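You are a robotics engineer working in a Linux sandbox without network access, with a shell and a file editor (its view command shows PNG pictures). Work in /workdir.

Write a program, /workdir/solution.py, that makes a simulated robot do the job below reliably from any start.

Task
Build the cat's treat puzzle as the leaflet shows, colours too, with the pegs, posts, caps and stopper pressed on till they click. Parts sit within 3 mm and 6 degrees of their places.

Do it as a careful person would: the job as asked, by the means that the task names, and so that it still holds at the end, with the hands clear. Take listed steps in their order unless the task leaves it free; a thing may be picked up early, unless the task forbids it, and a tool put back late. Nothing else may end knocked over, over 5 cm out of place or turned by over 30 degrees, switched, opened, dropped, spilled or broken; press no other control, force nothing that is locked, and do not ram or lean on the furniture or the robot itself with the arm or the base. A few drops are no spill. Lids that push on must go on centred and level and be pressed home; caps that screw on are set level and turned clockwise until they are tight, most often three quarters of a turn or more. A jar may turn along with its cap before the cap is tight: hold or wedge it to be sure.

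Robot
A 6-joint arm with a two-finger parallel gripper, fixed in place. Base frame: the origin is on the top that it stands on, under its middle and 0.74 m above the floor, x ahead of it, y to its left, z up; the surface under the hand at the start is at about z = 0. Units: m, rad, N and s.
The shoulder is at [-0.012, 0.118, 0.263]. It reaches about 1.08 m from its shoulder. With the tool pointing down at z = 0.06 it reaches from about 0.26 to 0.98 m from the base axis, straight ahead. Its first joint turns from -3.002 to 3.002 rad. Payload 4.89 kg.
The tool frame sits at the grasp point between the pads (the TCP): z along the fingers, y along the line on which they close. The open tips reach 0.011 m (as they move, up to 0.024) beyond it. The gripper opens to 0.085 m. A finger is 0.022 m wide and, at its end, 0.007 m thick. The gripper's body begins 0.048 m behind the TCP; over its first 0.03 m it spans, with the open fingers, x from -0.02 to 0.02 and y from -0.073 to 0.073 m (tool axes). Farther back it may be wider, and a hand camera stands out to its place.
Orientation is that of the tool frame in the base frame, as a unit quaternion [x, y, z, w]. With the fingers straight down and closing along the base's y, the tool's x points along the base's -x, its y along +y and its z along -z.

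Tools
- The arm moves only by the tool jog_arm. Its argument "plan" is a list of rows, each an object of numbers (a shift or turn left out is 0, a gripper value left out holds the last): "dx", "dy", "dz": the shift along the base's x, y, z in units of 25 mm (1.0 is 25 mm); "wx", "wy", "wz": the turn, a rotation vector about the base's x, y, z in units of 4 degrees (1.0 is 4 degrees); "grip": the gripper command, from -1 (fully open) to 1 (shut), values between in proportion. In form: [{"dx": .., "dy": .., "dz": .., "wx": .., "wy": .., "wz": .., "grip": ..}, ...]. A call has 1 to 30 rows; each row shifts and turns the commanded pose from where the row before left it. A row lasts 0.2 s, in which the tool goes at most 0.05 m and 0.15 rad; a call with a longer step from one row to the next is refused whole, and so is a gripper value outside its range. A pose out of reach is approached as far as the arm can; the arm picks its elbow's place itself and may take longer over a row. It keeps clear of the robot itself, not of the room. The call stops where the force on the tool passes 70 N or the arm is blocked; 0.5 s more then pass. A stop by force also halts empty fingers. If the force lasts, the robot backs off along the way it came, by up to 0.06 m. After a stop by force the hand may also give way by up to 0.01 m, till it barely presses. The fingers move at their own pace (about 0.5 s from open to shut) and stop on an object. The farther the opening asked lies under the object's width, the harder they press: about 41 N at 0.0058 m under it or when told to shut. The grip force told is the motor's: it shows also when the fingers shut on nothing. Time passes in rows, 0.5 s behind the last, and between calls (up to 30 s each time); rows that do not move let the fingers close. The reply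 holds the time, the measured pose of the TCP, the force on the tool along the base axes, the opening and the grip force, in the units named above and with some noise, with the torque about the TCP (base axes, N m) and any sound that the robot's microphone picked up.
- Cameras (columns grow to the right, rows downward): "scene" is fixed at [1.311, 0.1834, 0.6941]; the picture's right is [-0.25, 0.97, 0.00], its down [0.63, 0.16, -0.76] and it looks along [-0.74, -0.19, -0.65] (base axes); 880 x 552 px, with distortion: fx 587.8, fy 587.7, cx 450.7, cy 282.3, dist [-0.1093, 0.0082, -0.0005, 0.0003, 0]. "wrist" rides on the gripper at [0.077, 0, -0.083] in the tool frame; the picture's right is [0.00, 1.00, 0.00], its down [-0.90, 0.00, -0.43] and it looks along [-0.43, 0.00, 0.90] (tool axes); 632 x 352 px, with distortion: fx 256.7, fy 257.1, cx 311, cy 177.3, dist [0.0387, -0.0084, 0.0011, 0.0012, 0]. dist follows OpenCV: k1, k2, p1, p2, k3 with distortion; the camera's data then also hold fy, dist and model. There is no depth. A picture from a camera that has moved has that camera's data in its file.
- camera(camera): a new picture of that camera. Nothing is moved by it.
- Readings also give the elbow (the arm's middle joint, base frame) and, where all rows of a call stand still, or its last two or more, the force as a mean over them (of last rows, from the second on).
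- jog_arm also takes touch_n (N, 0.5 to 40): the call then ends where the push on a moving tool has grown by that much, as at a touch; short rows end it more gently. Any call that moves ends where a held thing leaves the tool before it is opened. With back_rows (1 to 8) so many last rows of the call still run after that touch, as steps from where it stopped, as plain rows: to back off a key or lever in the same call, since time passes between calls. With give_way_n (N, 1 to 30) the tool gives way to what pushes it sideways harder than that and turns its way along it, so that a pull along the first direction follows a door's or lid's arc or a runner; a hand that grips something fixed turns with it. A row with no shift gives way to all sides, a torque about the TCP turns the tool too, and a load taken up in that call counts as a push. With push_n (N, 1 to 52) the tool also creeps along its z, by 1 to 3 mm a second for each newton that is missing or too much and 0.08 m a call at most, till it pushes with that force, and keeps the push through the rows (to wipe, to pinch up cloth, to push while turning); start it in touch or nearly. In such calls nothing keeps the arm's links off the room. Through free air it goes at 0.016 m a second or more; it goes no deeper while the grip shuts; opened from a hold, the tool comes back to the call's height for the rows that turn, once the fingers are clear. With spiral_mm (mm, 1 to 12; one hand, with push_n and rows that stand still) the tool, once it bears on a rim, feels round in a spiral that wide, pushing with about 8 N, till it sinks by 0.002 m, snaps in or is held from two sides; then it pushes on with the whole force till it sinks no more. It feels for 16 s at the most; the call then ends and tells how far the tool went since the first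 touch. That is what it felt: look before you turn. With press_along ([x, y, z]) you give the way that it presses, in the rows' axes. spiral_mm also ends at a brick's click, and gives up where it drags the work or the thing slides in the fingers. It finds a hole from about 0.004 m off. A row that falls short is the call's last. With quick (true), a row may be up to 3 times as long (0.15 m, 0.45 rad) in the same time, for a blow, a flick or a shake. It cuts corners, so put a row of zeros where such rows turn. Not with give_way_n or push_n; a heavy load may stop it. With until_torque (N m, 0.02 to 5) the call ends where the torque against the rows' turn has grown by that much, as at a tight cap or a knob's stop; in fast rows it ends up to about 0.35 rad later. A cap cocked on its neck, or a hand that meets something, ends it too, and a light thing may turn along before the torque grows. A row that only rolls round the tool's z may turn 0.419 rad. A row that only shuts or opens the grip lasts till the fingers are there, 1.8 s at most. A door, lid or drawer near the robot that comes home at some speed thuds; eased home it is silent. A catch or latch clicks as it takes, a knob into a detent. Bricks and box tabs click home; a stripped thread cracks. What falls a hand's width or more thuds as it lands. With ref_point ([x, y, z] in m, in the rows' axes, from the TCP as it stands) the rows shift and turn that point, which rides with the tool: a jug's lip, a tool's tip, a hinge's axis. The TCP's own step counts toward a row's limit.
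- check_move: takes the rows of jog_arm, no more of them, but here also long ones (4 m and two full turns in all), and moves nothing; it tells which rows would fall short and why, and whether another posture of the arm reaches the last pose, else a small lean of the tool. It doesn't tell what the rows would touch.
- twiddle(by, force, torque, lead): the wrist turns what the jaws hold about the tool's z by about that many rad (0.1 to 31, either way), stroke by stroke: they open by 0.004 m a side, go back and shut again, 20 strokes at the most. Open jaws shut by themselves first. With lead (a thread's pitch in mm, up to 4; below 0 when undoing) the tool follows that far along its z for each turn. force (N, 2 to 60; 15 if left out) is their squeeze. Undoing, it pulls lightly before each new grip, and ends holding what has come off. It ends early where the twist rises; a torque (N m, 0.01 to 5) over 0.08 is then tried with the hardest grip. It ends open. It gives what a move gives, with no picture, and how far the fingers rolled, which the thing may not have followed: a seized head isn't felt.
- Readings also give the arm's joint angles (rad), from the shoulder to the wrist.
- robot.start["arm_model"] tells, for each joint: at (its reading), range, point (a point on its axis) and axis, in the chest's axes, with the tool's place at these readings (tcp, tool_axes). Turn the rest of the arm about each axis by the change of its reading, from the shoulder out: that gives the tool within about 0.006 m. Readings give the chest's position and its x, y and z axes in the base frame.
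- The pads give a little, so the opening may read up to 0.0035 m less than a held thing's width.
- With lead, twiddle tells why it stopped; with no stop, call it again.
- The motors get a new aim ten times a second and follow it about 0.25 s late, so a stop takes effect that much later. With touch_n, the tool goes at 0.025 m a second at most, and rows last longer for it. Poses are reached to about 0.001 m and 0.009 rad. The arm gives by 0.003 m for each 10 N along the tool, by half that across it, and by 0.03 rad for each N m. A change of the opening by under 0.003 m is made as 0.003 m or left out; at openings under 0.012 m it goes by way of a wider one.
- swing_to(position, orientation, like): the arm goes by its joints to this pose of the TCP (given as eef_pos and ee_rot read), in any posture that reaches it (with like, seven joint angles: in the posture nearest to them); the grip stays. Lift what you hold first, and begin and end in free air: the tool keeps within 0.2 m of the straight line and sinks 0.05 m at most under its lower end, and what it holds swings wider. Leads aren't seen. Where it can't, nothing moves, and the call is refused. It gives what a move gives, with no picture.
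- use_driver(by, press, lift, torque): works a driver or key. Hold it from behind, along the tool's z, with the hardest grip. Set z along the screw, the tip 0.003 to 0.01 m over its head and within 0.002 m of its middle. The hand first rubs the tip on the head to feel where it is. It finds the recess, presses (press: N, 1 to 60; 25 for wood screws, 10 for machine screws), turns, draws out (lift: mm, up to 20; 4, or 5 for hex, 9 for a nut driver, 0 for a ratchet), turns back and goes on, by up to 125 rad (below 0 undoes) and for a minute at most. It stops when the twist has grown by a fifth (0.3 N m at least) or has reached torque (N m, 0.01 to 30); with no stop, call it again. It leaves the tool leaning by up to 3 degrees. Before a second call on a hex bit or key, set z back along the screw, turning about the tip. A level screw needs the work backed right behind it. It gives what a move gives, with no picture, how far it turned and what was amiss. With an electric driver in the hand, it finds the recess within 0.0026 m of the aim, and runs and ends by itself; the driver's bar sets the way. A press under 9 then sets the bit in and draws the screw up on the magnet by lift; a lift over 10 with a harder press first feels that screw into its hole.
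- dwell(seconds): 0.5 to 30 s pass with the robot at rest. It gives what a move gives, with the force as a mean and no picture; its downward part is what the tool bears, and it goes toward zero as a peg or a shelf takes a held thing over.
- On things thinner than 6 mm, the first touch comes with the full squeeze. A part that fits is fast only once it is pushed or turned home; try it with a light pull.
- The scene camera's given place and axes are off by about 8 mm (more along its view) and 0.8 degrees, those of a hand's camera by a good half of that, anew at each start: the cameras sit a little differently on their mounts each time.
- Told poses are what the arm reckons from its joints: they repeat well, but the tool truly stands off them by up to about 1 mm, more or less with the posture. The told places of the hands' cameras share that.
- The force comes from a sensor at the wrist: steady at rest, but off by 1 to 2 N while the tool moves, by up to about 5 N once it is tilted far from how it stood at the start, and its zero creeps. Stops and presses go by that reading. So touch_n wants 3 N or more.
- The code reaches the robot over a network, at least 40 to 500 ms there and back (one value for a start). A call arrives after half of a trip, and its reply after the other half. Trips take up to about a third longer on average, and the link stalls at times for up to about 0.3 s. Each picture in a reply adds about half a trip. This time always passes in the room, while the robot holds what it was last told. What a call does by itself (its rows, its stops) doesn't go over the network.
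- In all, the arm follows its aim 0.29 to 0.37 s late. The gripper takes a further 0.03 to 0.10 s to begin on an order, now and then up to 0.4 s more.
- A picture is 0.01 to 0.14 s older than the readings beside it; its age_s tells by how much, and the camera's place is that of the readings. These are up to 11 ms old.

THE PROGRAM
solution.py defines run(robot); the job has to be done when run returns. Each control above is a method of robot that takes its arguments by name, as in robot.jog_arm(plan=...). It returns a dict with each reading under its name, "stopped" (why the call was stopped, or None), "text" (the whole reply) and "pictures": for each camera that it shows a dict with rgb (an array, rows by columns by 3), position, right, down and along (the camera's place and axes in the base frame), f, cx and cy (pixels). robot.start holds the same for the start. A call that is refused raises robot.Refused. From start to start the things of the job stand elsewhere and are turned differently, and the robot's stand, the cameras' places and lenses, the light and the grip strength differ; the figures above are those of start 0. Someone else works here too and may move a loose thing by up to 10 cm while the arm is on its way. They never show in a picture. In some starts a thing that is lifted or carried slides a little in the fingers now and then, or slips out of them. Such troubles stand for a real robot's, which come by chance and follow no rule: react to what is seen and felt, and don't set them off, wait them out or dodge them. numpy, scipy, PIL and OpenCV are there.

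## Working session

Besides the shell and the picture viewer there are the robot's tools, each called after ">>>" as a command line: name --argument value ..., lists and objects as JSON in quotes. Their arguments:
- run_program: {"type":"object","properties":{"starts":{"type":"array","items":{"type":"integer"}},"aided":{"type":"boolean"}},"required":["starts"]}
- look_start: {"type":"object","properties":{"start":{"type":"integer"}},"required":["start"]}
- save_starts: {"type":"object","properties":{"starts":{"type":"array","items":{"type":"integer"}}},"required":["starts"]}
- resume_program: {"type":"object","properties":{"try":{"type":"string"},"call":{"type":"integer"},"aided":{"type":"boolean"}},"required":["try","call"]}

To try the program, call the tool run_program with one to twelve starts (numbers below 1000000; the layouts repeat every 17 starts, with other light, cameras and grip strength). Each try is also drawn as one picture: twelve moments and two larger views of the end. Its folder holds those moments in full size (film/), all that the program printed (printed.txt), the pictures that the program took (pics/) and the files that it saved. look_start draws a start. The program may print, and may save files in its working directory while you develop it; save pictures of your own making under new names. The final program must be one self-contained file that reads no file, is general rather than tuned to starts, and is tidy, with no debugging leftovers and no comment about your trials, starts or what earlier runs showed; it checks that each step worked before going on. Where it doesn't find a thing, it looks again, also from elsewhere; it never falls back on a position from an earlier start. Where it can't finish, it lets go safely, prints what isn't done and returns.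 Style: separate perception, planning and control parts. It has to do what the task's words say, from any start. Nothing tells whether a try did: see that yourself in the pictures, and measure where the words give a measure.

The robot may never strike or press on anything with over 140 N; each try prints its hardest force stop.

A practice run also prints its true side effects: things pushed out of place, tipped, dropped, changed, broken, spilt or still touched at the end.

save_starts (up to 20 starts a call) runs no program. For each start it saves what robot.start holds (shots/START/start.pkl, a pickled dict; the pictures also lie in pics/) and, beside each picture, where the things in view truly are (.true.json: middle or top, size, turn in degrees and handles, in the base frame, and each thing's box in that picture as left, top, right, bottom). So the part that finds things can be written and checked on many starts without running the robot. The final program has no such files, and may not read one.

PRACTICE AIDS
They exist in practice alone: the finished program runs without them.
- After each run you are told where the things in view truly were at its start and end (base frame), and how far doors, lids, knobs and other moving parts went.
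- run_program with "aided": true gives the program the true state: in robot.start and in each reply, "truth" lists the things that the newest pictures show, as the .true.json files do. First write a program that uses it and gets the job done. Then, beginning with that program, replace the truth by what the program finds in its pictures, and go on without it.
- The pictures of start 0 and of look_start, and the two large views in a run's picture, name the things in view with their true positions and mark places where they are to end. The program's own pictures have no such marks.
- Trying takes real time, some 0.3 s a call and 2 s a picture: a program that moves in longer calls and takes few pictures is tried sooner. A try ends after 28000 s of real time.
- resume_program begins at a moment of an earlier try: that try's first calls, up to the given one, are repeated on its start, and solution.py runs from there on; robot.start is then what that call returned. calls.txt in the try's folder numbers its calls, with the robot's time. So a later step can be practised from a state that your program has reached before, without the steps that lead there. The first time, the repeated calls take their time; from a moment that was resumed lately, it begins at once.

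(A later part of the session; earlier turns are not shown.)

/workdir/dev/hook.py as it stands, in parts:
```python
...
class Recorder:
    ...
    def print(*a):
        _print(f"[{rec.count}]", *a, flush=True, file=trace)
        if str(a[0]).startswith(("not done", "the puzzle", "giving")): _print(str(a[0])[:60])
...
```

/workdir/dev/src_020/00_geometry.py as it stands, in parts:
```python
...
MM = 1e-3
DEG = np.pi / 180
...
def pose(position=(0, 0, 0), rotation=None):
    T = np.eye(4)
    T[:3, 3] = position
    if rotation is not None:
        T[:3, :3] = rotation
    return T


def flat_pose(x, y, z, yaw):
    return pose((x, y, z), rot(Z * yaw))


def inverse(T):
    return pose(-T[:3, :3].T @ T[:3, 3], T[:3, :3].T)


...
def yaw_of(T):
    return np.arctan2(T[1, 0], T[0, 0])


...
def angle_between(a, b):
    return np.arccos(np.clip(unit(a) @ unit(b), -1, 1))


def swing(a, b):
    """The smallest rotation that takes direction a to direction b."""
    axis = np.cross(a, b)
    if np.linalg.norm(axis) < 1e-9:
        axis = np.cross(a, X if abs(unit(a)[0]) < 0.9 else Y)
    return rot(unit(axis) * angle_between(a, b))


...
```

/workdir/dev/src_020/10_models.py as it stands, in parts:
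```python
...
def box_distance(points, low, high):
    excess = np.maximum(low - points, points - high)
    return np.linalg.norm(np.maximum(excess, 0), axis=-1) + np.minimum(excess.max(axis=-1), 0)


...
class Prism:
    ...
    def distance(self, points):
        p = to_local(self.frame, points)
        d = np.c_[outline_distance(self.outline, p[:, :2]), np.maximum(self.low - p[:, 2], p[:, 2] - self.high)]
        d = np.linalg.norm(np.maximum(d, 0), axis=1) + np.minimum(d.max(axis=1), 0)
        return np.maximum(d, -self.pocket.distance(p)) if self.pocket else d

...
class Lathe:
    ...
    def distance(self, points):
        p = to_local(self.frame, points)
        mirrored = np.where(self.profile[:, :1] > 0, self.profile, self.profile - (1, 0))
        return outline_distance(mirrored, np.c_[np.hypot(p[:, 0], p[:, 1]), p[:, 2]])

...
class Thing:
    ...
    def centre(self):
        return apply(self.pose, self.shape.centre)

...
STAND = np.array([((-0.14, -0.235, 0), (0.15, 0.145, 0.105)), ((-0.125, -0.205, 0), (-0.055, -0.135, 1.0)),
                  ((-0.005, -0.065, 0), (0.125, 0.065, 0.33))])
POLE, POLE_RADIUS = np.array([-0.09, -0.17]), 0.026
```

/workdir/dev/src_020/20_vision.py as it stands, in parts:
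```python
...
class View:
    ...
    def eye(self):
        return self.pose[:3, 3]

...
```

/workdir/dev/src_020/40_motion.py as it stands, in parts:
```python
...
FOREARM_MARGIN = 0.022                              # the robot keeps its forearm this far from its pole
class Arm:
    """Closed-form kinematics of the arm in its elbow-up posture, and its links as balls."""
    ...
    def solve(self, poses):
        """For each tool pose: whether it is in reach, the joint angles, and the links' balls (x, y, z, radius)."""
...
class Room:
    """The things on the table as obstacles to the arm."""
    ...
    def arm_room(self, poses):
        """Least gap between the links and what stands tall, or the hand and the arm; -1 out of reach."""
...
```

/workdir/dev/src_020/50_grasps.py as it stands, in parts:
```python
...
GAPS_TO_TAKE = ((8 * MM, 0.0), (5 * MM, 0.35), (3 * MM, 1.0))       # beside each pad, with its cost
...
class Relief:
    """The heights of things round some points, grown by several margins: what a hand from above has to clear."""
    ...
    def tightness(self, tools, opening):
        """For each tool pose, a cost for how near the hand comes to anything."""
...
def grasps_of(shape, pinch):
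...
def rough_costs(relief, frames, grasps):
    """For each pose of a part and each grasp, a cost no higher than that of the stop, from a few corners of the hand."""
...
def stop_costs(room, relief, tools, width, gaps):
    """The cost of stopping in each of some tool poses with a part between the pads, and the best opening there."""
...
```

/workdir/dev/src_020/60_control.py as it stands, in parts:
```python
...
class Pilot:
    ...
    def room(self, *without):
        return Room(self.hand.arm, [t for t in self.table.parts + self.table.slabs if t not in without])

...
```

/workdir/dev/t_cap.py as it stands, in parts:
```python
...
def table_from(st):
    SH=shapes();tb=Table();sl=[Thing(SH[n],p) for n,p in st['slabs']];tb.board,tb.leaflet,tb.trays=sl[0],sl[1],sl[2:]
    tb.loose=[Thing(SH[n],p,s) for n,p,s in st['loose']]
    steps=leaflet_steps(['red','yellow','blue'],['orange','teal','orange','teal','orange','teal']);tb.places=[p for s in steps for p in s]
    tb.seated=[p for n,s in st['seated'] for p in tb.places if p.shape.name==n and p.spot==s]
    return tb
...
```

```bash
cd /workdir && cat src/30_finding.py; cat src/70_survey.py
```

```text
# ======================================================================================
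# Perception: the leaflet, and finding the parts
# ======================================================================================

def balance_white(camera, views, leaflet):
    """Takes the camera's colour cast from the leaflet's paper."""
    points = apply(leaflet.pose @ LEAFLET.frame, square_grid(0.14, 0.01) * (1.4, 1, 1))
    pixels = np.concatenate([sample(v.rgb, v.project(points)[None])[0][v.shows(points)] for v in views]).astype(float)
    pixels = pixels[pixels.max(axis=1) < 250]
    if len(pixels) > 100:
        paper = pixels[pixels.sum(axis=1) >= np.percentile(pixels.sum(axis=1), 60)]
        camera.gains = np.clip(np.median(paper.mean(axis=1, keepdims=True) / paper, axis=0), 0.8, 1.25).astype(np.float32)
        for view in views:
            view.cache.clear()


def plan_pose(leaflet):
    return leaflet.pose @ LEAFLET.frame @ pose(np.r_[PLAN_CENTRE, 3] * MM)


def read_plan(view, leaflet):
    """The colours that the leaflet's plan shows at the wells and at the peg holes; None if they are not clear."""
    guess = plan_pose(leaflet)
    shifts = square_grid(0.03, 0.002) @ guess[:3, :3].T
    prior = stiffness((10, 10, 3), (1, 2, 1), guess[:3, :3])
    fits = [fit(PLAN, T, [view], prior) for _, T in peaks(sweep(PLAN, [guess], shifts, [view], 2.0), [guess], shifts, 4, 0.005)]
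    plan = max(fits, key=lambda thing: thing.score)

    def colours_at(places, radius, colours):
        patches = [apply(plan.pose, square_grid(radius, radius / 2) + np.r_[place, 0] * PLAN_SCALE * MM) for place in places]
        likeness = np.array([[sample(view.hue(c), view.project(p)[None])[0].mean() * view.shows(p).all() for c in colours]
                             for p in patches])
        return [colours[k] for k in likeness.argmax(axis=1)], likeness.max(axis=1).min()

    (covers, cover_clarity), (pegs, peg_clarity) = colours_at(WELLS, 4 * MM, list(COVERS)), colours_at(PEG_HOLES, MM, list(PEGS))
    counts_agree = sorted(covers) == sorted(COVERS) and all(pegs.count(c) == KIT[shape] for c, shape in PEGS.items())
    return (covers, pegs) if plan.score > 0.5 and counts_agree and min(cover_clarity, peg_clarity) > 0.15 else None


TILE, STEP = 0.08, 0.004
SURE, LIKELY, LOST = 0.55, 0.42, 0.3        # scores at which a part is taken at once, taken at all, given up
SUNK = {POST: 14 * MM, FENCE: 12 * MM, STOPPER: 7 * MM, **dict.fromkeys(PEGS.values(), 12 * MM)}   # in a tray's holes


@functools.lru_cache(maxsize=None)
def attitudes(shape, stage):
    """Poses of a part with its middle over the origin and its lowest point at z = 0: upright, lying or any other."""
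    tilts = ((0,), (90, 180), (25, 50, 70, 135) if shape.is_round else (25, 55, 135))[stage]
    rolls = (0,) if shape.is_round or stage == 0 else (0, 90) if stage == 1 else (0, 45, 90, 135)
    count = 2 * int(np.ceil(np.pi * shape.radius / 0.008))
    poses = []
    for tilt, roll in itertools.product(tilts, rolls):
        for k in range(count if tilt % 180 else 0 if roll else 1 if shape.is_round else count // 2):
            R = rot(Z * 2 * np.pi * k / count) @ rot(Y * tilt * DEG) @ rot(Z * roll * DEG)
            poses.append(pose(np.r_[-(R @ shape.centre)[:2], -shape.lowest(R)], R))
    return poses


def overlap(a, b):
    """Whether two parts take up the same room."""
    if np.linalg.norm(a.centre - b.centre) > a.shape.radius + b.shape.radius:
        return False
    return any((one.distance(apply(other.pose, other.shape.skin)) < -1.2 * MM).mean() > 0.06 for one, other in ((a, b), (b, a))) \
        or np.linalg.norm(a.centre - b.centre) < 0.012


def shows_way_up(part):
    """Pictures tell which way up a part is, but for a cap on its side: its pocket is then black on black."""
    return part.shape is not CAP or abs(part.pose[2, 2]) > 0.7


def views_of(point, views, count=5):
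    """The nearest views that show a point."""
    showing = [v for v in views if v.shows(point[None])[0]]
    return sorted(showing, key=lambda v: np.linalg.norm(v.eye - point))[:count]


class Table:
    """What is known to be on the table."""

    def __init__(self):
        self.board = self.leaflet = None
        self.trays, self.loose = [], []
        self.seated = []                    # the places that are filled
        self.last_seen = {}                 # kind of part -> where one was lost
        self.laid = []                      # the poses in which parts were put down with their way up known

    @property
    def slabs(self):
        return [t for t in (self.board, self.leaflet, *self.trays) if t]

    @property
    def parts(self):
        return self.loose + [self.home(place) for place in self.seated]

    def besides(self, part):
        """What may hide a part."""
        return [t for t in self.parts + self.slabs if t is not part]

    def missing(self, shape):
        return KIT[shape] - sum(t.shape is shape for t in self.parts)

    def lose(self, part):
        if part in self.loose:
            self.loose.remove(part)
        self.last_seen[part.shape] = part.centre

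    def home(self, place):
        return Thing(place.shape, self.board.pose @ place.pose)

    def knows_way_up(self, part):
        return shows_way_up(part) or any(np.less(gap(part.pose, T), (0.015, 30 * DEG)).all() for T in self.laid)

    def in_the_way(self, place):
        """The loose parts that would hinder a part's being lowered into a place."""
        way = np.concatenate([apply(self.home(place).pose, place.shape.skin) + Z * rise for rise in (0.008, 0.02, 0.035)])
        return [t for t in self.loose if t.distance(way).min() < 1.5 * MM]

    def ground(self, points):
        """Height of the table, tray or board under each point."""
        height = np.zeros(len(points))
        for slab in (self.board, *self.trays):
            inside = (np.abs(to_local(slab.pose, points)[:, :2]) < slab.shape.high[:2]).all(axis=1)
            height[inside] = slab.pose[2, 3] + slab.shape.high[2]
        return height

    def settled(self, shape, T, views, others, reaches=(6, 4, 3, 2, 1.5)):
        """A part fitted to the views; one that nearly rests on the ground or stands in a hole is set exactly so."""
        part = fit(shape, T, views, LOOSE, others, reaches)
        up = part.pose[2, :3]
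        rest = shape.nearest_rest(up)
        if angle_between(up, rest) > 10 * DEG:
            return part
        R = part.pose[:3, :3] @ swing(rest, up)
        level = pose(part.centre - R @ shape.centre, R)
        drops = level[2, 3] + shape.lowest(R) - self.ground(part.centre[None])[0] + np.array([0, SUNK.get(shape, 0) * (rest[2] > 0.9)])
        drop = drops[np.abs(drops).argmin()]
        if abs(drop) > 6 * MM:
            return part
        resting = fit(shape, shifted(level, -drop * Z), views, stiffness((10, 10, 0.15), (0.05, 0.05, 20)), others, (4, 3, 2, 1.5))
        return resting if resting.score > part.score - 0.06 or abs(drop) < 2 * MM and angle_between(up, rest) < 4 * DEG else part

    def refined(self, shape, T, views, others):
        """The best fit of a part near a pose, or turned over from it."""
        part = self.settled(shape, T, views, others)
        if shape not in (CUP, CAP) or part.score < LOST:
            return part
        turns = ([X * np.pi] if shows_way_up(part) else []) + ([Y * np.pi / 2, Y * -np.pi / 2] if shape is CAP else [])
        starts = [nudged(part.pose, np.r_[0, 0, 0, part.pose[:3, :3] @ turn], shape.centre) for turn in turns]
        fits = [part] + [self.settled(shape, start, views, others, (3, 2, 1.5)) for start in starts]
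        return max(fits, key=lambda t: t.evidence * (1 - 0.03 * t.tilt))

    def rests(self, part):
        """Whether a part is borne by something, or stands in a hole."""
        skin = apply(part.pose, part.shape.skin)
        above = (skin[:, 2] - self.ground(skin)).min()
        borne = above < 4 * MM or any(t.distance(skin).min() < 3 * MM for t in self.parts if t is not part)
        return borne and skin[:, 2].min() > -4 * MM and (self.leaflet.distance(skin) > -2 * MM).all()

    def _guesses(self, shape, stage, views, tiles):
        guesses = []
        for tile in tiles:
            near = views_of(tile + 0.03 * Z, views, 4)
            if len(near) < 2:
                continue
            shifts = square_grid(TILE / 2, STEP)
            shifts[:, 2] = self.ground(shifts + tile)
            pixels = [v.project(shifts + tile + np.array([0.005, 0.015, 0.03])[:, None, None] * Z) for v in near]
            keep = np.mean([sample(v.activity, uv) for v, uv in zip(near, pixels)], axis=0).max(axis=0) > 0.5
            if shape.colour:
                tint = np.mean([sample(v.tint(shape.colour), uv) for v, uv in zip(near, pixels)], axis=0).max(axis=0)
                keep &= ndimage.maximum_filter(tint.reshape(round(np.sqrt(len(tint))), -1), 5).ravel() > 0.4
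            shifts = shifts[keep]
            drops = ((0, SUNK.get(shape, 0)), (0,), (0, 9 * MM, 18 * MM))[stage]
            shifts = np.unique(np.concatenate([shifts - drop * Z for drop in drops]), axis=0)
            shifts = shifts[shifts[:, 2] > -2 * MM]
            if len(shifts):
                poses = [shifted(T, tile) for T in attitudes(shape, stage)]
                guesses += peaks(sweep(shape, poses, shifts, near, 2.5), poses, shifts, 2 + 2 * stage, 0.012)
        return sorted(guesses, key=lambda guess: -guess[0])

    def search(self, views, tiles, shapes):
        """Looks for the missing parts of some kinds in squares of the table: upright first, then in any pose."""
        candidates = []
        for stage, least in ((0, SURE), (1, SURE), (2, LIKELY)):
            wanted, parts = [s for s in shapes if self.missing(s) > 0], self.parts
            bodies = [apply(t.pose, t.shape.skin) for t in parts] + [apply(self.leaflet.pose, LEAFLET.surface[::20])]
            for view in views if wanted else ():
                view.disregard(bodies + [corners(*box) for box in STAND], [self.board, *self.trays])
            for shape in wanted:
                guesses = (T for _, T in self._guesses(shape, stage, views, tiles)
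                           if not any(overlap(Thing(shape, T), t) for t in parts))
                for T in itertools.islice(guesses, 3 * self.missing(shape) + 3 + 4 * stage):
                    candidates.append(self.refined(shape, T, views_of(apply(T, shape.centre), views), self.besides(None)))
            for part in sorted(candidates, key=lambda t: -t.evidence):
                if part.score > least and self.missing(part.shape) > 0 and self.rests(part) \
                        and not any(overlap(part, t) for t in self.parts):
                    self.loose.append(part)


def levelled(T):
    return flat_pose(T[0, 3], T[1, 3], 0, yaw_of(T))


def fit_load(load, view):
    """The part between the pads (a Thing in the tool frame) as a view shows it, also if it has slid or swung.

    One view does not tell how far off the part is, so a slide is taken to go downward as far as the view allows."""
    shape, start, line = load.shape, view.tool @ load.pose, view.tool[:3, 1]
    across, down = unit(np.cross(line, apply(start, shape.centre) - view.eye)), line * line[2] - Z
    slide = unit(across + 6 * down * (down @ across))
    axes = np.c_[slide, line, np.cross(slide, line)]
    pivot = to_local(start, apply(view.tool, Z * (tip_reach(view.opening) - 6 * MM)))
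    shifts = np.outer(np.arange(-20, 21) * MM, slide)

    def best_of(turns, prior):
        poses = [nudged(start, np.r_[0, 0, 0, line * turn * DEG], pivot) for turn in turns]
        guesses = [start] + [T for _, T in peaks(sweep(shape, poses, shifts, [view], 2.5), poses, shifts, 3, 0.003)]
        return max((fit(shape, T, [view], prior, shaded=True) for T in guesses),
                   key=lambda t: t.score - 8 * np.linalg.norm(t.centre - apply(start, shape.centre)))

    slid = best_of([0], stiffness((2, 0.15, 0.15), (0.1, 0.4, 0.1), axes))
    swung = best_of(range(-40, 41, 4), stiffness((2, 0.15, 0.15), (0.1, 5, 0.1), axes))
    print("      load", round(slid.score, 2), to_local(view.tool, slid.centre) * 1e3 - load.centre * 1e3, "| swung", round(swung.score, 2), to_local(view.tool, swung.centre) * 1e3 - load.centre * 1e3, round(rotvec(swung.pose[:3, :3] @ start[:3, :3].T) @ line / DEG, 1), round(slid.seen))  # DEV
    best = swung if swung.score > 1.35 * slid.score + 0.1 else slid
    return Thing(shape, inverse(view.tool) @ best.pose, best.score)


def free_spots(table, tray, views, count=3):
    """Spots on a tray that look plain and have room round them, the best first."""
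    for view in views:
        view.disregard([], [table.board, *table.trays])
    spots = apply(tray.pose, lattice(TRAY.high * (-1, -1, 1) + (0.045, 0.045, 0), TRAY.high - (0.045, 0.045, 0), 0.01))
    around = spots[:, None] + square_grid(0.014, 0.014)
    busy = np.mean([sample(v.activity, v.project(around), outside=UNSEEN).mean(axis=1) for v in views], axis=0)
    room = np.min([t.distance(spots + 0.02 * Z) for t in table.parts] + [np.full(len(spots), 0.1)], axis=0)
    cost, chosen = busy + ramp(room, 0.1, 0.03), []
    for k in np.argsort(cost):
        if room[k] > 0.035 and all(np.linalg.norm(spots[k] - spot) > 0.05 for spot in chosen):
            chosen.append(spots[k])
    return chosen[:count]


def tiles_near(centres, reach):
    """The middles of the squares that come within a reach of any of some points."""
    middle = np.round(np.mean(centres, axis=0) / TILE) * TILE * (1, 1, 0)
    tiles = square_grid(np.ptp(centres, axis=0).max() + reach + 2 * TILE, TILE) + middle
    return tiles[np.linalg.norm(tiles[:, None, :2] - np.array(centres)[:, :2], axis=2).min(axis=1) < reach + TILE / 2]


# ======================================================================================
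# Control: looking for things, and keeping track of them
# ======================================================================================

HIGH = 0.49                     # a height of the wrist camera at which the hand clears everything on the table


class Surveyor:
    def __init__(self, pilot):
        self.pilot, self.hand, self.table = pilot, pilot.hand, pilot.table
        self.leaflet_in_scene = None
        self.vain_hunts = []                    # the kinds of part that were looked for everywhere, once for each time

    def survey(self):
        """Finds all things; gives the leaflet's steps."""
        hand = self.hand
        hand.follow([glide(hand.tool, shifted(hand.tool, Z * max(HIGH - 0.09 - hand.tool[2, 3], 0.01)))])
        high, near = self.retried(self.calibrate)
        steps = leaflet_steps(*self.read_leaflet())
        self.map_parts(high, near)
        return steps

    @staticmethod
    def retried(action, times=4):
        for _ in range(times - 1):
            try:
                return action()
            except Setback as setback:
                print(f"{setback}; looking again")
        return action()

    def look_down(self, point, yaws=None):
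        return self.pilot.look(eyes_near(np.r_[point[:2], HIGH]), square_grid(0.15, 0.15) + point * (1, 1, 0), yaws)

    def ring_views(self):
        board = self.table.board.pose
        return [v for spot in ((-0.3, -0.1), (-0.3, 0.25), (0.3, 0.25), (0.3, -0.1)) for v in self.look_down(apply(board, (*spot, 0)))]

    def board_guesses(self):
        if self.table.board:
            yield self.table.board.centre
        for guess in find_slab(BOARD, [self.hand.scene_view()], np.array([0.35, 0]), 0.8, count=12)[:3]:
            yield guess.centre
        for bearing in np.array([0, -40, 40, -80, 80, -110, 110]) * DEG:
            yield 0.6 * np.array([np.cos(bearing), np.sin(bearing), 0])

    def spot_board(self):
        """Finds the board from high above; gives that view."""
        for guess in self.board_guesses():
            for view in self.look_down(guess):
                best = find_slab(BOARD, [view], guess, 0.3)[0]
                print("   board", round(best.score, 2), best.pose[:3, 3] * 1e3, yaw_of(best.pose) / DEG)  # DEV
                if best.score > (0.35 if self.table.seated else 0.45):
                    self.table.board = Thing(BOARD, levelled(best.pose))
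                    return view
        raise Setback("the board was not found")

    def calibrate_on(self, views):
        board = calibrate(self.hand.wrist_camera, views, levelled(self.table.board.pose))
        self.table.board = board
        checks = [judged(BOARD, board.pose, [view], self.table.besides(board)) for view in views]
        print("   calibrated", round(board.score, 2), board.pose[:3, 3] * 1e3, self.hand.wrist_camera.mount[:3, 3] / MM, np.array([c.score for c in checks]))  # DEV
        if len(views) < 3 or any(check.score < 0.4 and check.seen > 150 for check in checks):
            raise Setback("the views of the board disagree")

    def calibrate(self):
        """Finds the board, the leaflet and how the wrist camera sits; gives the high and the near views."""
        hand, table = self.hand, self.table
        hand.wrist_camera = Camera()
        high = [self.spot_board()]
        yaw, way = lean_and_yaw(hand.tool[:3, :3])[1], np.sign(hand.arm.solve([hand.tool])[1][0, 5])
        turns = yaw + way * np.array([75, 150, 225]) * DEG
        for turn in turns:
            high += self.look_down(table.board.centre + rot(Z * turn) @ (-0.08, 0, 0), turn + np.array([0, -0.4, 0.4]))
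        self.calibrate_on(high)
        if not table.leaflet:
            self.find_leaflet(high)
        near = []
        for (x, y, z), turn in zip(((-0.12, -0.03, 0.215), (0, -0.07, 0.24), (0.12, -0.03, 0.215)), turns[::-1] - 0.5 * way):
            points = apply(table.board.pose, square_grid(0.06, 0.06) + (x * 0.6, 0, 0.02))
            near += self.pilot.look(eyes_near(apply(table.board.pose, (x, y, z))), points, turn + np.array([0, -0.4, 0.4]))
        self.calibrate_on(high + near)
        return high, near

    def leaflet_guesses(self, views):
        board = self.table.board
        guesses = find_slab(LEAFLET, [self.hand.scene_view()], board.centre, 0.45, others=[board])[:2]
        guesses += find_slab(LEAFLET, views, board.centre, 0.45, others=[board])[:2] if views else []
        yield from sorted(guesses, key=lambda guess: -guess.score)
        yield from find_slab(LEAFLET, views + self.ring_views(), board.centre, 0.55, others=[board])[:4]

    def face_leaflet(self, guess):
        """Fits the leaflet to a view of its face; gives that view, or None if it does not show the leaflet."""
        for view in self.pilot.look(eyes_near(apply(guess, (0, -0.2, HIGH))), apply(guess, LEAFLET.surface[::260])):
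            best = self.leaflet_near(guess, view, 0.09, 12)
            print("   leaflet", 0, round(best.score, 2), best.pose[:3, 3] * 1e3, yaw_of(best.pose) / DEG)  # DEV
            if best.score > 0.45:
                self.table.leaflet = best
                return view
        return None

    def find_leaflet(self, views):
        for guess in self.leaflet_guesses(views):
            view = self.face_leaflet(guess.pose)
            if view:
                self.leaflet_in_scene = self.leaflet_near(self.table.leaflet.pose, self.hand.scene_view(), 0.06, 28)
                balance_white(view.camera, [view], self.table.leaflet)
                return
        raise Setback("the leaflet was not found")

    @staticmethod
    def leaflet_near(guess, view, reach, degrees):
        yaws = yaw_of(guess) + np.arange(-degrees, degrees + 1, 4) * DEG
        return find_slab(LEAFLET, [view], guess[:3, 3], reach, yaws, count=4)[0]

    def watch_leaflet(self):
        """Finds the leaflet anew if the fixed camera shows that it has moved."""
        scene, before = self.hand.scene_view(), self.leaflet_in_scene
        here = fit(LEAFLET, before.pose, [scene], stiffness((3, 3, 1), (0.2, 0.2, 1)))
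        if here.score < 0.45:
            now = self.leaflet_near(before.pose, scene, 0.13, 28)
            if now.score > max(here.score + 0.15, 0.45) and gap(now.pose, before.pose)[0] > 0.012:
                print("   leaflet moved", round(here.score, 2), round(now.score, 2), (now.pose - before.pose)[:3, 3] * 1e3)  # DEV
                self.table.leaflet.pose = levelled(now.pose @ inverse(before.pose) @ self.table.leaflet.pose)
                self.leaflet_in_scene = now
                self.face_leaflet(self.table.leaflet.pose)

    def read_leaflet(self):
        for distance, aside, lift in ((0.17, 0, 0.7), (0.2, -0.4, 1.2), (0.2, 0.4, 1.2), (0.26, 0, 0.4), (0.15, 0, 1.5)):
            plan = plan_pose(self.table.leaflet)
            eye = plan[:3, 3] + distance * unit(plan[:3, 2] + aside * plan[:3, 0] + lift * Z)
            for view in self.pilot.look(eyes_near(eye), apply(plan, square_grid(0.05, 0.05))):
                colours = read_plan(view, self.table.leaflet)
                print("   plan", colours)  # DEV
                if colours:
                    return colours
            self.find_leaflet([])
        raise Setback("the leaflet could not be read")

    def tray_guesses(self, views):
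        for extra in (lambda: [], self.ring_views):
            views = views + extra()
            for _ in range(2):
                yield from find_slab(TRAY, views, self.table.board.centre, 0.5, np.arange(0, 180, 4) * DEG, self.table.slabs)[:1]
            yield from find_slab(TRAY, views, self.table.board.centre, 0.5, np.arange(0, 180, 4) * DEG, self.table.slabs)[1:3]

    def map_parts(self, high, near):
        """Finds the trays, and the loose parts on and beside them."""
        table, views = self.table, list(near)
        table.trays, table.loose = [], []
        for guess in self.tray_guesses(high):
            if any(np.linalg.norm(guess.centre - tray.centre) < 0.15 for tray in table.trays):
                continue
            over = self.pilot.look_over(guess.pose)
            if over:
                tray = find_slab(TRAY, over, guess.centre, 0.06, yaw_of(guess.pose) + np.arange(-8, 9, 4) * DEG, count=4)[0]
                print("   tray", round(guess.score, 2), round(tray.score, 2), to_local(table.board.pose, tray.pose[:3, 3]) * 1e3, len(over))  # DEV
                views += over
                table.trays += [tray] * (tray.score > 0.4)
            if len(table.trays) == 2:
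                break
        high.clear()
        centres = [apply(slab.pose, (x, y, 0)) for slab in (table.board, *table.trays) for x in (-0.07, 0.07) for y in (-0.08, 0.08)]
        table.search(views, tiles_near(centres, 0.15), list(KIT))
        print("   parts", [(t.shape.name, round(t.score, 2), round(t.tilt / DEG)) for t in table.loose if t.score < 0.6 or t.tilt > 0.1], "missing", [s.name for s in KIT if table.missing(s)])  # DEV

    def resurvey(self):
        """Finds the board, the trays and the loose parts anew."""
        high = [self.spot_board()]
        for side in (-0.15, 0.15):
            high += self.look_down(apply(self.table.board.pose, (side, 0, 0)))
        self.track(self.table.board, high)
        self.map_parts(high, [])

    def track(self, slab, views, others=()):
        """Fits the board or a tray to new views; tells whether it is still about where it was."""
        others, before = self.table.besides(slab) + list(others), levelled(slab.pose)
        prior = stiffness((1.5, 1.5, 0.15), (0.03, 0.03, 0.6))
        now = fit(slab.shape, before, views, prior, others, (7, 5, 3, 2, 1.5))
        print("      track", slab.shape.name, round(now.score, 2), round(now.seen), (now.pose - slab.pose)[:3, 3] * 1e3, round(wrap(yaw_of(now.pose) - yaw_of(slab.pose)) / DEG, 2))  # DEV
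        if now.score < 0.5 and now.seen > 30:
            for view in views:
                view.disregard([], [])
            turned, shifts = [before @ flat_pose(0, 0, 0, turn * DEG) for turn in range(-8, 9)], square_grid(0.03, 0.002)
            guesses = peaks(sweep(slab.shape, turned, shifts, views, 2.5), turned, shifts, 4, 0.004)
            far = max((fit(slab.shape, T, views, prior, others) for _, T in guesses), key=lambda t: t.evidence)
            print("      wide track", round(far.score, 2), round(far.seen), (far.pose - slab.pose)[:3, 3] * 1e3, round(wrap(yaw_of(far.pose) - yaw_of(slab.pose)) / DEG, 2))  # DEV
            if far.score > max(now.score + 0.15, 0.5):
                for part in [t for t in self.table.loose if slab.distance(t.centre[None] * (1, 1, 0))[0] < MM]:
                    part.pose = far.pose @ inverse(before) @ part.pose
                now = far
        if now.score > 0.4:
            slab.pose = now.pose
        return now.score > 0.35 or now.seen < 60

    def refresh(self, views, point, target=None):
        """Fits what lies round a point to new views, and drops the parts that are gone from there; gives their kinds."""
        table, gone = self.table, []
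        for slab in (table.board, *table.trays):
            if slab.distance(point[None])[0] < 0.06 and not self.track(slab, views):
                print(f"the {slab.shape.name} has moved")
                self.resurvey()
                raise Setback("things have been moved")
        for part in [t for t in table.loose if np.linalg.norm(t.centre - point) < 0.1]:
            showing = views_of(part.centre, views)
            if len(showing) < 2 and part is not target:
                continue
            now = table.refined(part.shape, part.pose, showing, table.besides(part))
            if part is target or now.score < 0.5: print("      refit", part.shape.name, round(now.score, 2), round(now.seen), (now.centre - part.centre) * 1e3, "tilt", round(now.tilt / DEG, 1))  # DEV
            if now.score > (LIKELY if part is target else SURE):
                part.pose, part.score = now.pose, now.score
            elif part is target or now.score < LOST and now.seen > 80:
                table.lose(part)
                gone.append(part.shape)
        return gone

    def examine(self, part):
        """Looks closely at a part and round it; gives the views, or None if it is not there."""
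        table = self.table
        views = self.pilot.look_round(part.centre, 2 if part.tilt < 5 * DEG else 3, table.besides(part))
        gone = self.refresh(views, part.centre, part)
        known = list(table.loose)
        if gone:
            table.search(views, tiles_near([part.centre], 0.1), gone)
        for found in [t for t in table.loose if t not in known and t.shape is part.shape]:
            if part not in table.loose and found.score > SURE and np.linalg.norm(found.centre - part.centre) < 0.03:
                part.pose, part.score = found.pose, found.score
                table.loose[table.loose.index(found)] = part
        return views if part in table.loose else None

    def hunt(self, shape):
        """Looks for a missing part: first where one was lost, then farther and farther away."""
        table = self.table
        if self.vain_hunts.count(shape) > 1:
            return False
        origin = table.last_seen.get(shape, table.board.centre) * (1, 1, 0)
        around = [spot for spot in apply(levelled(table.board.pose), lattice((-0.55, -0.3, 0), (0.55, 0.3, 0), 0.26))
                  if 0.2 < np.linalg.norm(spot[:2] - self.hand.arm.shoulder[:2]) < 1.0 and table.leaflet.distance(spot[None])[0] > 0.03]
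        for spot in [origin] + sorted(around, key=lambda spot: np.linalg.norm(spot - origin)):
            known = list(table.loose)
            views = self.pilot.look_over(flat_pose(*spot, yaw_of(table.board.pose) + len(self.vain_hunts) * np.pi / 4))
            self.refresh(views, spot)
            table.search(views, tiles_near([spot], 0.15), [shape])
            print("   hunt", shape.name, spot, [(round(t.score, 2), t.centre * 1e3, round(t.tilt / DEG)) for t in table.loose if t not in known])  # DEV
            for part in [t for t in table.loose if t not in known]:
                if part.score < SURE:
                    self.examine(part)
            if any(t.shape is shape and t not in known for t in table.loose):
                return True
        self.vain_hunts.append(shape)
        return False

    def find_spots(self, point):
        """Free spots on the trays, those on the nearer tray first."""
        spots = []
        for tray in sorted(self.table.trays, key=lambda tray: np.linalg.norm(tray.centre - point)):
            views = self.pilot.look_over(tray.pose, ((0, -1), (0, 1))) if len(spots) < 2 else []
            spots += free_spots(self.table, tray, views) if views else []
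        return spots
```

```bash
cd /workdir && cat dev/t_cap.py dev/capture.py dev/sub.py; cat /tmp/t3.py; ls runs/020_start3 runs/020_start111; sed -n 1,200p dev/lib.py
```

```text
exec(open('/workdir/dev/lib.py').read())
def shapes(): return {s.name:s for s in (*KIT,BOARD,TRAY,LEAFLET)}
def table_from(st):
    SH=shapes();tb=Table();sl=[Thing(SH[n],p) for n,p in st['slabs']];tb.board,tb.leaflet,tb.trays=sl[0],sl[1],sl[2:]
    tb.loose=[Thing(SH[n],p,s) for n,p,s in st['loose']]
    steps=leaflet_steps(['red','yellow','blue'],['orange','teal','orange','teal','orange','teal']);tb.places=[p for s in steps for p in s]
    tb.seated=[p for n,s in st['seated'] for p in tb.places if p.shape.name==n and p.spot==s]
    return tb
def cases(runs,name,most=400):
    out=[]
    for run_ in runs:
        if not os.path.exists(run_+'/states.pkl'): continue
        S=pickle.load(open(run_+'/states.pkl','rb'));L=load_log(run_)[:most]
        cam=Camera();cam.mount,cam.gains,cam.calibrated=S[0]['mount'],S[0]['gains'],True
        V=log_views(L,cam)
        for a,b in zip(S[::2],S[1::2]):
            if a['part'] and a['part'][0]==name and b['call']<most:
                out.append((run_[-7:]+':%d'%b['call'],a,b,[v for v in V if a['call']<v.call<=b['call']]))
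    return out
def cap_variant(w,l,h,crease,pw=12.6,pl=30.6):
    block = Prism(rectangle(w, l), (13.4-h)/2, (13.4+h)/2, pocket=Prism(rectangle(pw, pl), -9, 10))
    return PartShape("cap", (19, 37, 13.4), "black", [block], CAP.pinches, False, (0, 25, 90, 180), crease=crease)
if __name__=='__main__' and sys.argv[0].endswith('t_cap.py'):
    C=cases(sorted(glob.glob('runs/016_start*')),'cap')
    pickle.dump(None,open('/dev/null','wb'))
    ims=[]
    for tag,a,b,V in C:
        p=Thing(CAP,b['part'][1]);ims+=crops(p,V,text=tag+' %d'%(p.tilt/DEG),n=2,size=160,dots=False)
    grid(ims,10);print(len(C))
# replay a run with the src it was made with; saves in-hand fits and table states
import sys,pickle,os
src=sys.argv[2]
exec(open('/workdir/dev/lib.py').read().replace("/workdir/src/*.py",src+"/*.py"))
run_=sys.argv[1]
rob=Replay(run_,int(sys.argv[3]) if len(sys.argv)>3 else None)
caps=[];states=[]
_fl=fit_load
def fit_load(load,view):
    r=_fl(load,view)
    caps.append(dict(call=rob.count,shape=load.shape.name,prior=load.pose,post=r.pose,score=r.score,mount=view.camera.mount,gains=view.camera.gains,pinch=b.pilot.pinch.width,board=b.table.board.pose))
    return r
def state(tag,part=None):
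    t=b.table
    states.append(dict(call=rob.count,tag=tag,part=part and (part.shape.name,part.pose),loose=[(p.shape.name,p.pose,p.score) for p in t.loose],seated=[(p.shape.name,p.spot) for p in t.seated],slabs=[(s.shape.name,s.pose) for s in t.slabs],mount=b.hand.wrist_camera.mount,gains=b.hand.wrist_camera.gains,tool=b.hand.tool))
_ex=Surveyor.examine
def examine(self,part):
    state('before',part);r=_ex(self,part);state('after',part);return r
Surveyor.examine=examine
print=lambda *a,**k:None
b=Builder(rob)
try: b.build()
except EndOfLog as e: sys.stdout.write('end %s\n'%e)
state('end')
pickle.dump(caps,open(run_+'/loads.pkl','wb'));pickle.dump(states,open(run_+'/states.pkl','wb'))
sys.stdout.write('%s %d caps, count %d\n'%(run_,len(caps),rob.count))
def sub(path, old, new, count=1):
    path='/workdir/src/'+path
    s=open(path).read()
    assert s.count(old)==count, (path, old[:70], s.count(old))
    open(path,'w').write(s.replace(old,new))
def between(path, start, end, new):
    path='/workdir/src/'+path
    s=open(path).read()
    assert s.count(start)==1, (path, start, s.count(start))
    i=s.index(start); j=s.index(end,i+len(start)) if end else len(s)
    open(path,'w').write(s[:i]+new+s[j:])
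exec(open('/workdir/dev/t_cap.py').read().split("def cases")[0])
r0=pickle.load(open('shots/3/start.pkl','rb'));arm=Arm(r0['arm_model'],np.array(r0['chest position']))
tb=Table();tb.board=Thing(BOARD,flat_pose(.4925,-.4476,0,1*DEG));tb.leaflet=Thing(LEAFLET,flat_pose(.4434,-.3089,0,2*DEG))
tb.trays=[Thing(TRAY,tb.board.pose@flat_pose(x,y,0,0)) for x,y in ((.3005,-.046),(-.321,-.0224))]
steps=leaflet_steps(['red','yellow','blue'],['orange','teal','orange','teal','orange','teal']);P=[p for s in steps for p in s]
tb.seated=[p for p in P if p.shape not in PEGS.values()];todo=steps[-1]
sh=PEGS['teal'];room=Room(arm,tb.parts+tb.slabs);start=pose((.2,-.45,.25),tool_rotation(-np.pi/2))
spots=[apply(tb.trays[1].pose,(x,y,.018)) for x,y in ((0,0),(.05,-.06),(.05,.06))]
for yaw in (-115,65,-25,155):
    R=rot(Z*yaw*DEG)@rot(Y*np.pi/2);part=Thing(sh,pose(np.array([.0895,-.3173,0])-R@sh.centre*(1,1,0)-Z*sh.lowest(R),R))
    for nm,goals in (('home',home_goals(tb,part,todo)),('park',parking_goals(sh,spots,100*DEG))):
        t0=time.time();S=list(itertools.islice(varied(plan_pickups(room,start,part,goals),[]),8))
        print(yaw,nm,'%.0fs'%(time.time()-t0),[('%.1f'%s.cost,s.pinch.width,round(angle_between(s.tool[:3,2],-Z)/DEG),'%.2f'%arm.solve([s.tool])[1][0,0],'%.3f'%room.arm_room([s.tool])[0]) for s in S])
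runs/020_start111:
calls.txt
film
film.png
loads.pkl
log00.pkl
log01.pkl
log02.pkl
log03.pkl
log04.pkl
log05.pkl
pics
printed.txt
solution.py
states.pkl
trace.txt

runs/020_start3:
calls.txt
film
film.png
loads.pkl
log00.pkl
log01.pkl
log02.pkl
log03.pkl
log04.pkl
pics
printed.txt
solution.py
states.pkl
trace.txt
import glob,pickle,json,sys,time,os
for _f in sorted(glob.glob('/workdir/src/*.py')): exec(compile(open(_f).read(),_f,'exec'))
np.set_printoptions(suppress=True,linewidth=160,precision=2)
def draw(view,things,k=1,others=()):
    im=cv2.resize(view.rgb[:,:,::-1],None,fx=k,fy=k,interpolation=cv2.INTER_CUBIC)
    for t in things:
        P,tg,w=t.shape.visible_edges(to_local(t.pose,view.eye));P,uv,n=projected(view,t.pose,P,tg)
        if not len(P): continue
        ok=view.unhidden(P,[o for o in others if o is not t])
        for q,ww in zip(uv[ok],w[ok]): cv2.circle(im,(int((q[0]+.5)*k),int((q[1]+.5)*k)),0 if k<2 else 1,(255,0,255) if ww==1 else (255,255,0),-1)
    return im
def grid(ims,cols,out='/workdir/dev/z.png'):
    h=max(i.shape[0] for i in ims);w=max(i.shape[1] for i in ims)
    ims=[np.pad(i,((0,h-i.shape[0]),(0,w-i.shape[1]),(0,0))) for i in ims]
    while len(ims)%cols: ims.append(np.zeros_like(ims[0]))
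    cv2.imwrite(out,np.vstack([np.hstack(ims[i:i+cols]) for i in range(0,len(ims),cols)]))
def label(im,s):
    im=np.ascontiguousarray(im);cv2.putText(im,str(s),(3,13),0,0.45,(0,0,0),3);cv2.putText(im,str(s),(3,13),0,0.45,(255,255,255),1);return im
def truth(s): return json.load(open(f'/workdir/shots/{s%17}/pics/000_scene.true.json'))['things']
def load_log(path):
    out=[]
    for p in sorted(glob.glob(path+'/log*.pkl')) if os.path.isdir(path) else [path]:
        with open(p,'rb') as f:
            while True:
                try: out.append(pickle.load(f))
                except Exception: break
    return out
def decoded(reply):
    return {**reply,'pictures':{c:{**p,'rgb':cv2.imdecode(p['rgb'],1)} for c,p in reply['pictures'].items()}}
class EndOfLog(BaseException): pass
class Replay:
    class Refused(Exception): pass
    def __init__(s,path,until=None): s.log=load_log(path)[:until]; s.start=decoded(s.log[0][2]); s.count=0
    def __getattr__(s,name):
        def call(**a):
            s.count+=1
            if s.count>=len(s.log) or s.log[s.count][0]!=name: raise EndOfLog(f'{s.count} {name}')
            r=s.log[s.count][2]
            if isinstance(r,str): raise s.Refused(r)
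            return decoded(r)
        return call
def rundir(n): return glob.glob(f'/workdir/runs/{int(n):03d}_*')[0]
NAMES={'treat cup':CUP,'red cup cover':COVERS['red'],'yellow cup cover':COVERS['yellow'],'blue cup cover':COVERS['blue'],'wavy fence':FENCE,'treat tube':TUBE,'tall peg':PEGS['orange'],'short peg':PEGS['teal'],'forked post':POST,'tube stopper':STOPPER,'post cap':CAP}
def log_views(L,cam,which='wrist'):
    out=[];r0=L[0][2]
    for i,(n,a,r) in enumerate(L):
        if isinstance(r,str): continue
        if 'eef_pos' in r: r0=r
        if n=='camera' and which in r['pictures']:
            T=pose(r0['eef_pos'],Rotation.from_quat(r0['ee_rot']).as_matrix())
            v=View(decoded(r)['pictures'][which],cam,*((T,round(r0['width'],4)) if which=='wrist' else ()));v.call=i;v.truth=r.get('truth');out.append(v)
    return out
def merged_truth(L):
    out=[]
    for n,a,r in L:
        for t in (r.get('truth') or []) if isinstance(r,dict) else []:
            if not any(o['name']==t['name'] and np.linalg.norm(np.subtract(o['centre'],t['centre']))<.004 for o in out): out.append(t)
    return out
def load_set(run):
    L=load_log(run);cam=Camera();cam.mount,P=pickle.load(open(run+'/set.pkl','rb'));cam.calibrated=True
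    return log_views(L,cam),[Thing(s,p) for s,p in zip((BOARD,LEAFLET,TRAY,TRAY),P)],[t for t in merged_truth(L) if t['name'] in NAMES]
def crops(p,V,others=(),text='',n=4,size=200,dots=True):
    out=[]
    for v in views_of(p.centre,V,n):
        c=v.project(p.centre);h=max(p.shape.radius*1.4,.03)*v.K[0,0]/to_local(v.pose,p.centre)[2];k=size/2/h
        M=np.array([[k,0,size/2-k*c[0]],[0,k,size/2-k*c[1]]]);im=cv2.warpAffine(v.rgb[:,:,::-1].copy(),M,(size,size),flags=cv2.INTER_CUBIC)
        P,tg,w=p.shape.visible_edges(to_local(p.pose,v.eye));P,uv,_=projected(v,p.pose,P,tg);ok=v.unhidden(P,others)
        for q,ww in zip(uv[ok]@M[:,:2].T+M[:,2],w[ok]):
            if dots: cv2.circle(im,(int(round(q[0])),int(round(q[1]))),1,(255,0,255) if ww==1 else (255,255,0),-1)
        out.append(im)
    out+=[np.zeros((size,size,3),np.uint8)]*(n-len(out));out[0]=label(out[0],text);return out
```

```bash
cd /workdir && export OMP_NUM_THREADS=1 && cat > /tmp/a3.py <<'EOF'
exec(open('/workdir/dev/t_cap.py').read().split("def cases")[0])
S=pickle.load(open('runs/020_start3/states.pkl','rb'))
for s in S[-12:]:
    print(s['call'],s['tag'],s['part'] and (s['part'][0],s['part'][1][:3,3]*1e3),len(s['loose']),len(s['seated']))
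st=[s for s in S if s['tag']=='after'][-1]
tb=table_from(st)
for t in tb.slabs+tb.loose: print(t.shape.name,t.pose[:3,3]*1e3,yaw_of(t.pose)/DEG,t.pose[:3,2])
EOF
python /tmp/a3.py; tail -30 runs/020_start3/trace.txt; ls shots/3/pics
```

```text
613 after ('short peg', array([  71.09, -308.81,    9.18])) 3 17
618 before ('short peg', array([ 232.26, -587.11,    5.88])) 3 17
622 after ('short peg', array([ 231.7 , -587.29,    6.03])) 3 17
645 before ('short peg', array([  71.09, -308.81,    9.18])) 2 18
655 after ('short peg', array([  71.26, -309.03,    9.35])) 2 18
659 before ('short peg', array([ 110.76, -532.75,    6.09])) 2 18
664 after ('short peg', array([ 111.36, -532.67,    5.99])) 2 18
690 before ('short peg', array([  71.26, -309.03,    9.35])) 1 19
699 after ('short peg', array([  71.2 , -308.55,    9.29])) 1 19
705 before ('short peg', array([  71.2 , -308.55,    9.29])) 1 19
714 after ('short peg', array([  71.31, -308.63,    9.27])) 1 19
720 end None 1 19
board [ 491.76 -447.08    0.1 ] 0.7977304979908845 [ 0. -0.  1.]
leaflet [ 443.79 -308.74    0.46] 2.04710856123647 [-0.  0.  1.]
tray [ 793.36 -489.83    0.02] 1.2462133821390518 [-0. -0.  1.]
tray [ 171.92 -474.43    0.04] 0.1363845368263765 [-0. -0.  1.]
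short peg [  71.31 -308.63    9.27] 64.9060605752563 [ 0.91 -0.42  0.  ]
[1144]       refit short peg 0.76 182 [ 0.21 -0.03  0.05] tilt 90.0
[1144]   take short peg tilt 90 [  89.7  -317.51    9.34]
[1148] setback: no part can be taken as things lie
[1158]       track tray 0.81 264 [-0.3   0.33 -0.  ] -0.02
[1158]       refit short peg 0.68 194 [-0.55  0.5   0.06] tilt 90.0
[1158]   take short peg tilt 90 [  89.15 -317.      9.39]
[1163] setback: no part can be taken as things lie
[1172]       track tray 0.8 263 [ 0.09 -0.39 -0.12] 0.01
[1172]       refit short peg 0.73 180 [ 0.38 -0.47 -0.16] tilt 90.0
[1172]   take short peg tilt 90 [  89.53 -317.48    9.24]
[1176] setback: no part can be taken as things lie
[1179]    board 0.57 [ 492.46 -447.91    0.14] 0.7557406191013404
[1183]       track board 0.85 621 [-0.13  0.34  0.09] 0.02
[1191]    tray 0.89 0.9 [300.78 -45.87  -0.16] 4
[1202]    tray 0.88 0.86 [-320.85  -22.82   -0.03] 4
[1202]    parts [('short peg', 0.81, 90)] missing []
[1211]       track tray 0.83 245 [ 0.32  0.34 -0.06] 0.06
[1211]       refit short peg 0.73 188 [-0.26  0.33  0.19] tilt 90.0
[1211]   take short peg tilt 90 [  89.5  -317.05    9.3 ]
[1216] setback: no part can be taken as things lie
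[1224]       track board 0.81 768 [-0.   -0.11 -0.01] -0.03
[1224]       verify yellow cover 4 0.73 356 [0.13 0.86 0.14] 4.7
[1230]       track board 0.76 462 [0.1  0.25 0.09] 0.05
[1230]       verify again 0.71 270 [ 0.58  0.92 -0.42] 1.2
[1230]       verify blue cover 4 0.81 355 [ 0.09  0.64 -0.65] 1.5
[1230]       verify red cover 3 0.81 273 [-0.07 -0.34 -0.87] 1.7
[1230]       verify fence 4 0.92 512 [ 0.29 -1.28 -1.19] 0.9
[1230]       verify fence 4 0.72 428 [ 0.77 -1.26 -1.23] 1.1
[1231] not done: the short peg at (-46, -76) mm on the board
[1233]    leaflet 0 0.5 [ 444.85 -309.09    0.43] 2.219436235858314
000_scene.json
000_scene.png
000_scene.true.json
000_wrist.json
000_wrist.png
000_wrist.true.json
```

View /workdir/shots/3/pics/000_scene.png

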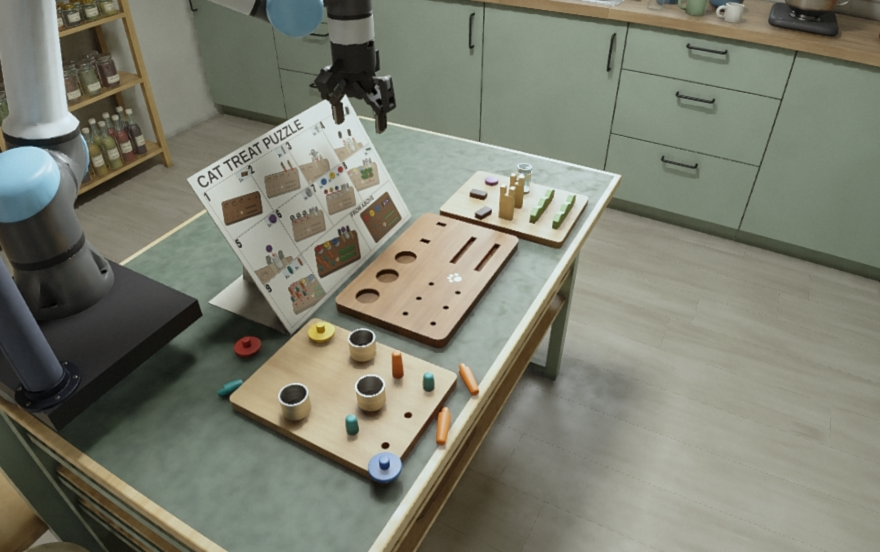

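```bash
cd /workdir && export OMP_NUM_THREADS=1 && cat > /tmp/a3.py <<'EOF'
exec(open('/workdir/dev/t_cap.py').read().split("def cases")[0])
S=pickle.load(open('runs/020_start3/states.pkl','rb'))
st=[s for s in S if s['tag']=='after'][-1]
tb=table_from(st)
r0=pickle.load(open('shots/3/start.pkl','rb'));arm=Arm(r0['arm_model'],np.array(r0['chest position']))
print(arm.shoulder, arm.range)
part=tb.loose[0];room=Room(arm,[t for t in tb.parts+tb.slabs if t is not part])
here=Relief(room.things,part.centre[None])
frame=part.pose
frame = pose(frame[:3, 3], swing(frame[:3, 1], np.cross(Z, frame[:3, 2])) @ frame[:3, :3])
frame = part.pose @ flat_pose(0, 0, 0, yaw_of(inverse(part.pose) @ frame))
frames = frame @ np.array(part.shape.spins)
def parts_room(self,poses):
    fine, J, balls = self.arm.solve(poses)
    out={'fine':np.where(fine,1.,-1.)}
    out['floor']=(balls[..., 2] - balls[..., 3] - 0.07).min(axis=1)
    for thing in self.tall: out['leaf']=(thing.distance(balls[:, 3:, :3]) - balls[:, 3:, 3]).min(axis=1)
    for k,(low, high) in enumerate(STAND): out['stand%d'%k]=(box_distance(balls[:, 22:, :3], low, high) - balls[:, 22:, 3]).min(axis=1)
    bp = np.linalg.norm(balls[..., :2] - POLE, axis=2) - balls[..., 3] - POLE_RADIUS
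    out['pole']=bp.min(axis=1);out['polef']=bp[:,12:22].min(axis=1)-FOREARM_MARGIN
    out['pan']=J[:,0]
    return out
for pinch in part.shape.pinches:
    g=grasps_of(part.shape,pinch)
    bound=g.costs+rough_costs(here,frames,g)
    i,j=np.nonzero(np.isfinite(bound));tools=frames[i]@g.poses[j]
    ar=room.arm_room(tools);ar2=room.arm_room(tools+pose(.07*Z)-np.eye(4))
    ok=(ar>.004)&(ar2>.004)
    c,o=stop_costs(room,here,tools,pinch.width*MM,GAPS_TO_TAKE)
    sh=here.tightness(tools,pinch.width*MM)
    print(pinch.width,'rough',len(i),'arm ok',ok.sum(),'hand ok',np.isfinite(sh).sum(),(sh<6).sum(),'both',np.isfinite(c).sum(),np.sort(c)[:5])
    if pinch.width==18:
        m=np.flatnonzero(sh<6)
        P=parts_room(room,tools[m]);best=np.argsort(-ar[m])[:12]
        for b in best: print('   ',round(ar[m][b],3),round(ar2[m][b],3),sh[m][b],'lean',round(angle_between(tools[m][b][:3,2],-Z)/DEG),tools[m][b][:3,2],tools[m][b][:3,0],{k:round(v[b],3) for k,v in P.items() if v[b]<.05})
EOF
python /tmp/a3.py
```

```text
[0.06 0.   0.26] [[-2.84  2.84]
 [-1.53  1.82]
 [ 0.16  2.73]
 [-1.02  4.63]
 [-2.84  2.84]
 [-2.92  2.92]]
18 rough 309 arm ok 144 hand ok 0 0 both 0 [inf inf inf inf inf]
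40.0 rough 151 arm ok 0 hand ok 72 45 both 0 [inf inf inf inf inf]
40.0 rough 147 arm ok 0 hand ok 82 53 both 0 [inf inf inf inf inf]
40.8 rough 0 arm ok 0 hand ok 0 0 both 0 []
40.8 rough 0 arm ok 0 hand ok 0 0 both 0 []
40.8 rough 42 arm ok 0 hand ok 31 22 both 0 [inf inf inf inf inf]
40.8 rough 48 arm ok 0 hand ok 37 28 both 0 [inf inf inf inf inf]
40.1 rough 0 arm ok 0 hand ok 0 0 both 0 []
40.1 rough 0 arm ok 0 hand ok 0 0 both 0 []
40.1 rough 37 arm ok 0 hand ok 37 37 both 0 [inf inf inf inf inf]
40.1 rough 53 arm ok 0 hand ok 53 50 both 0 [inf inf inf inf inf]
```

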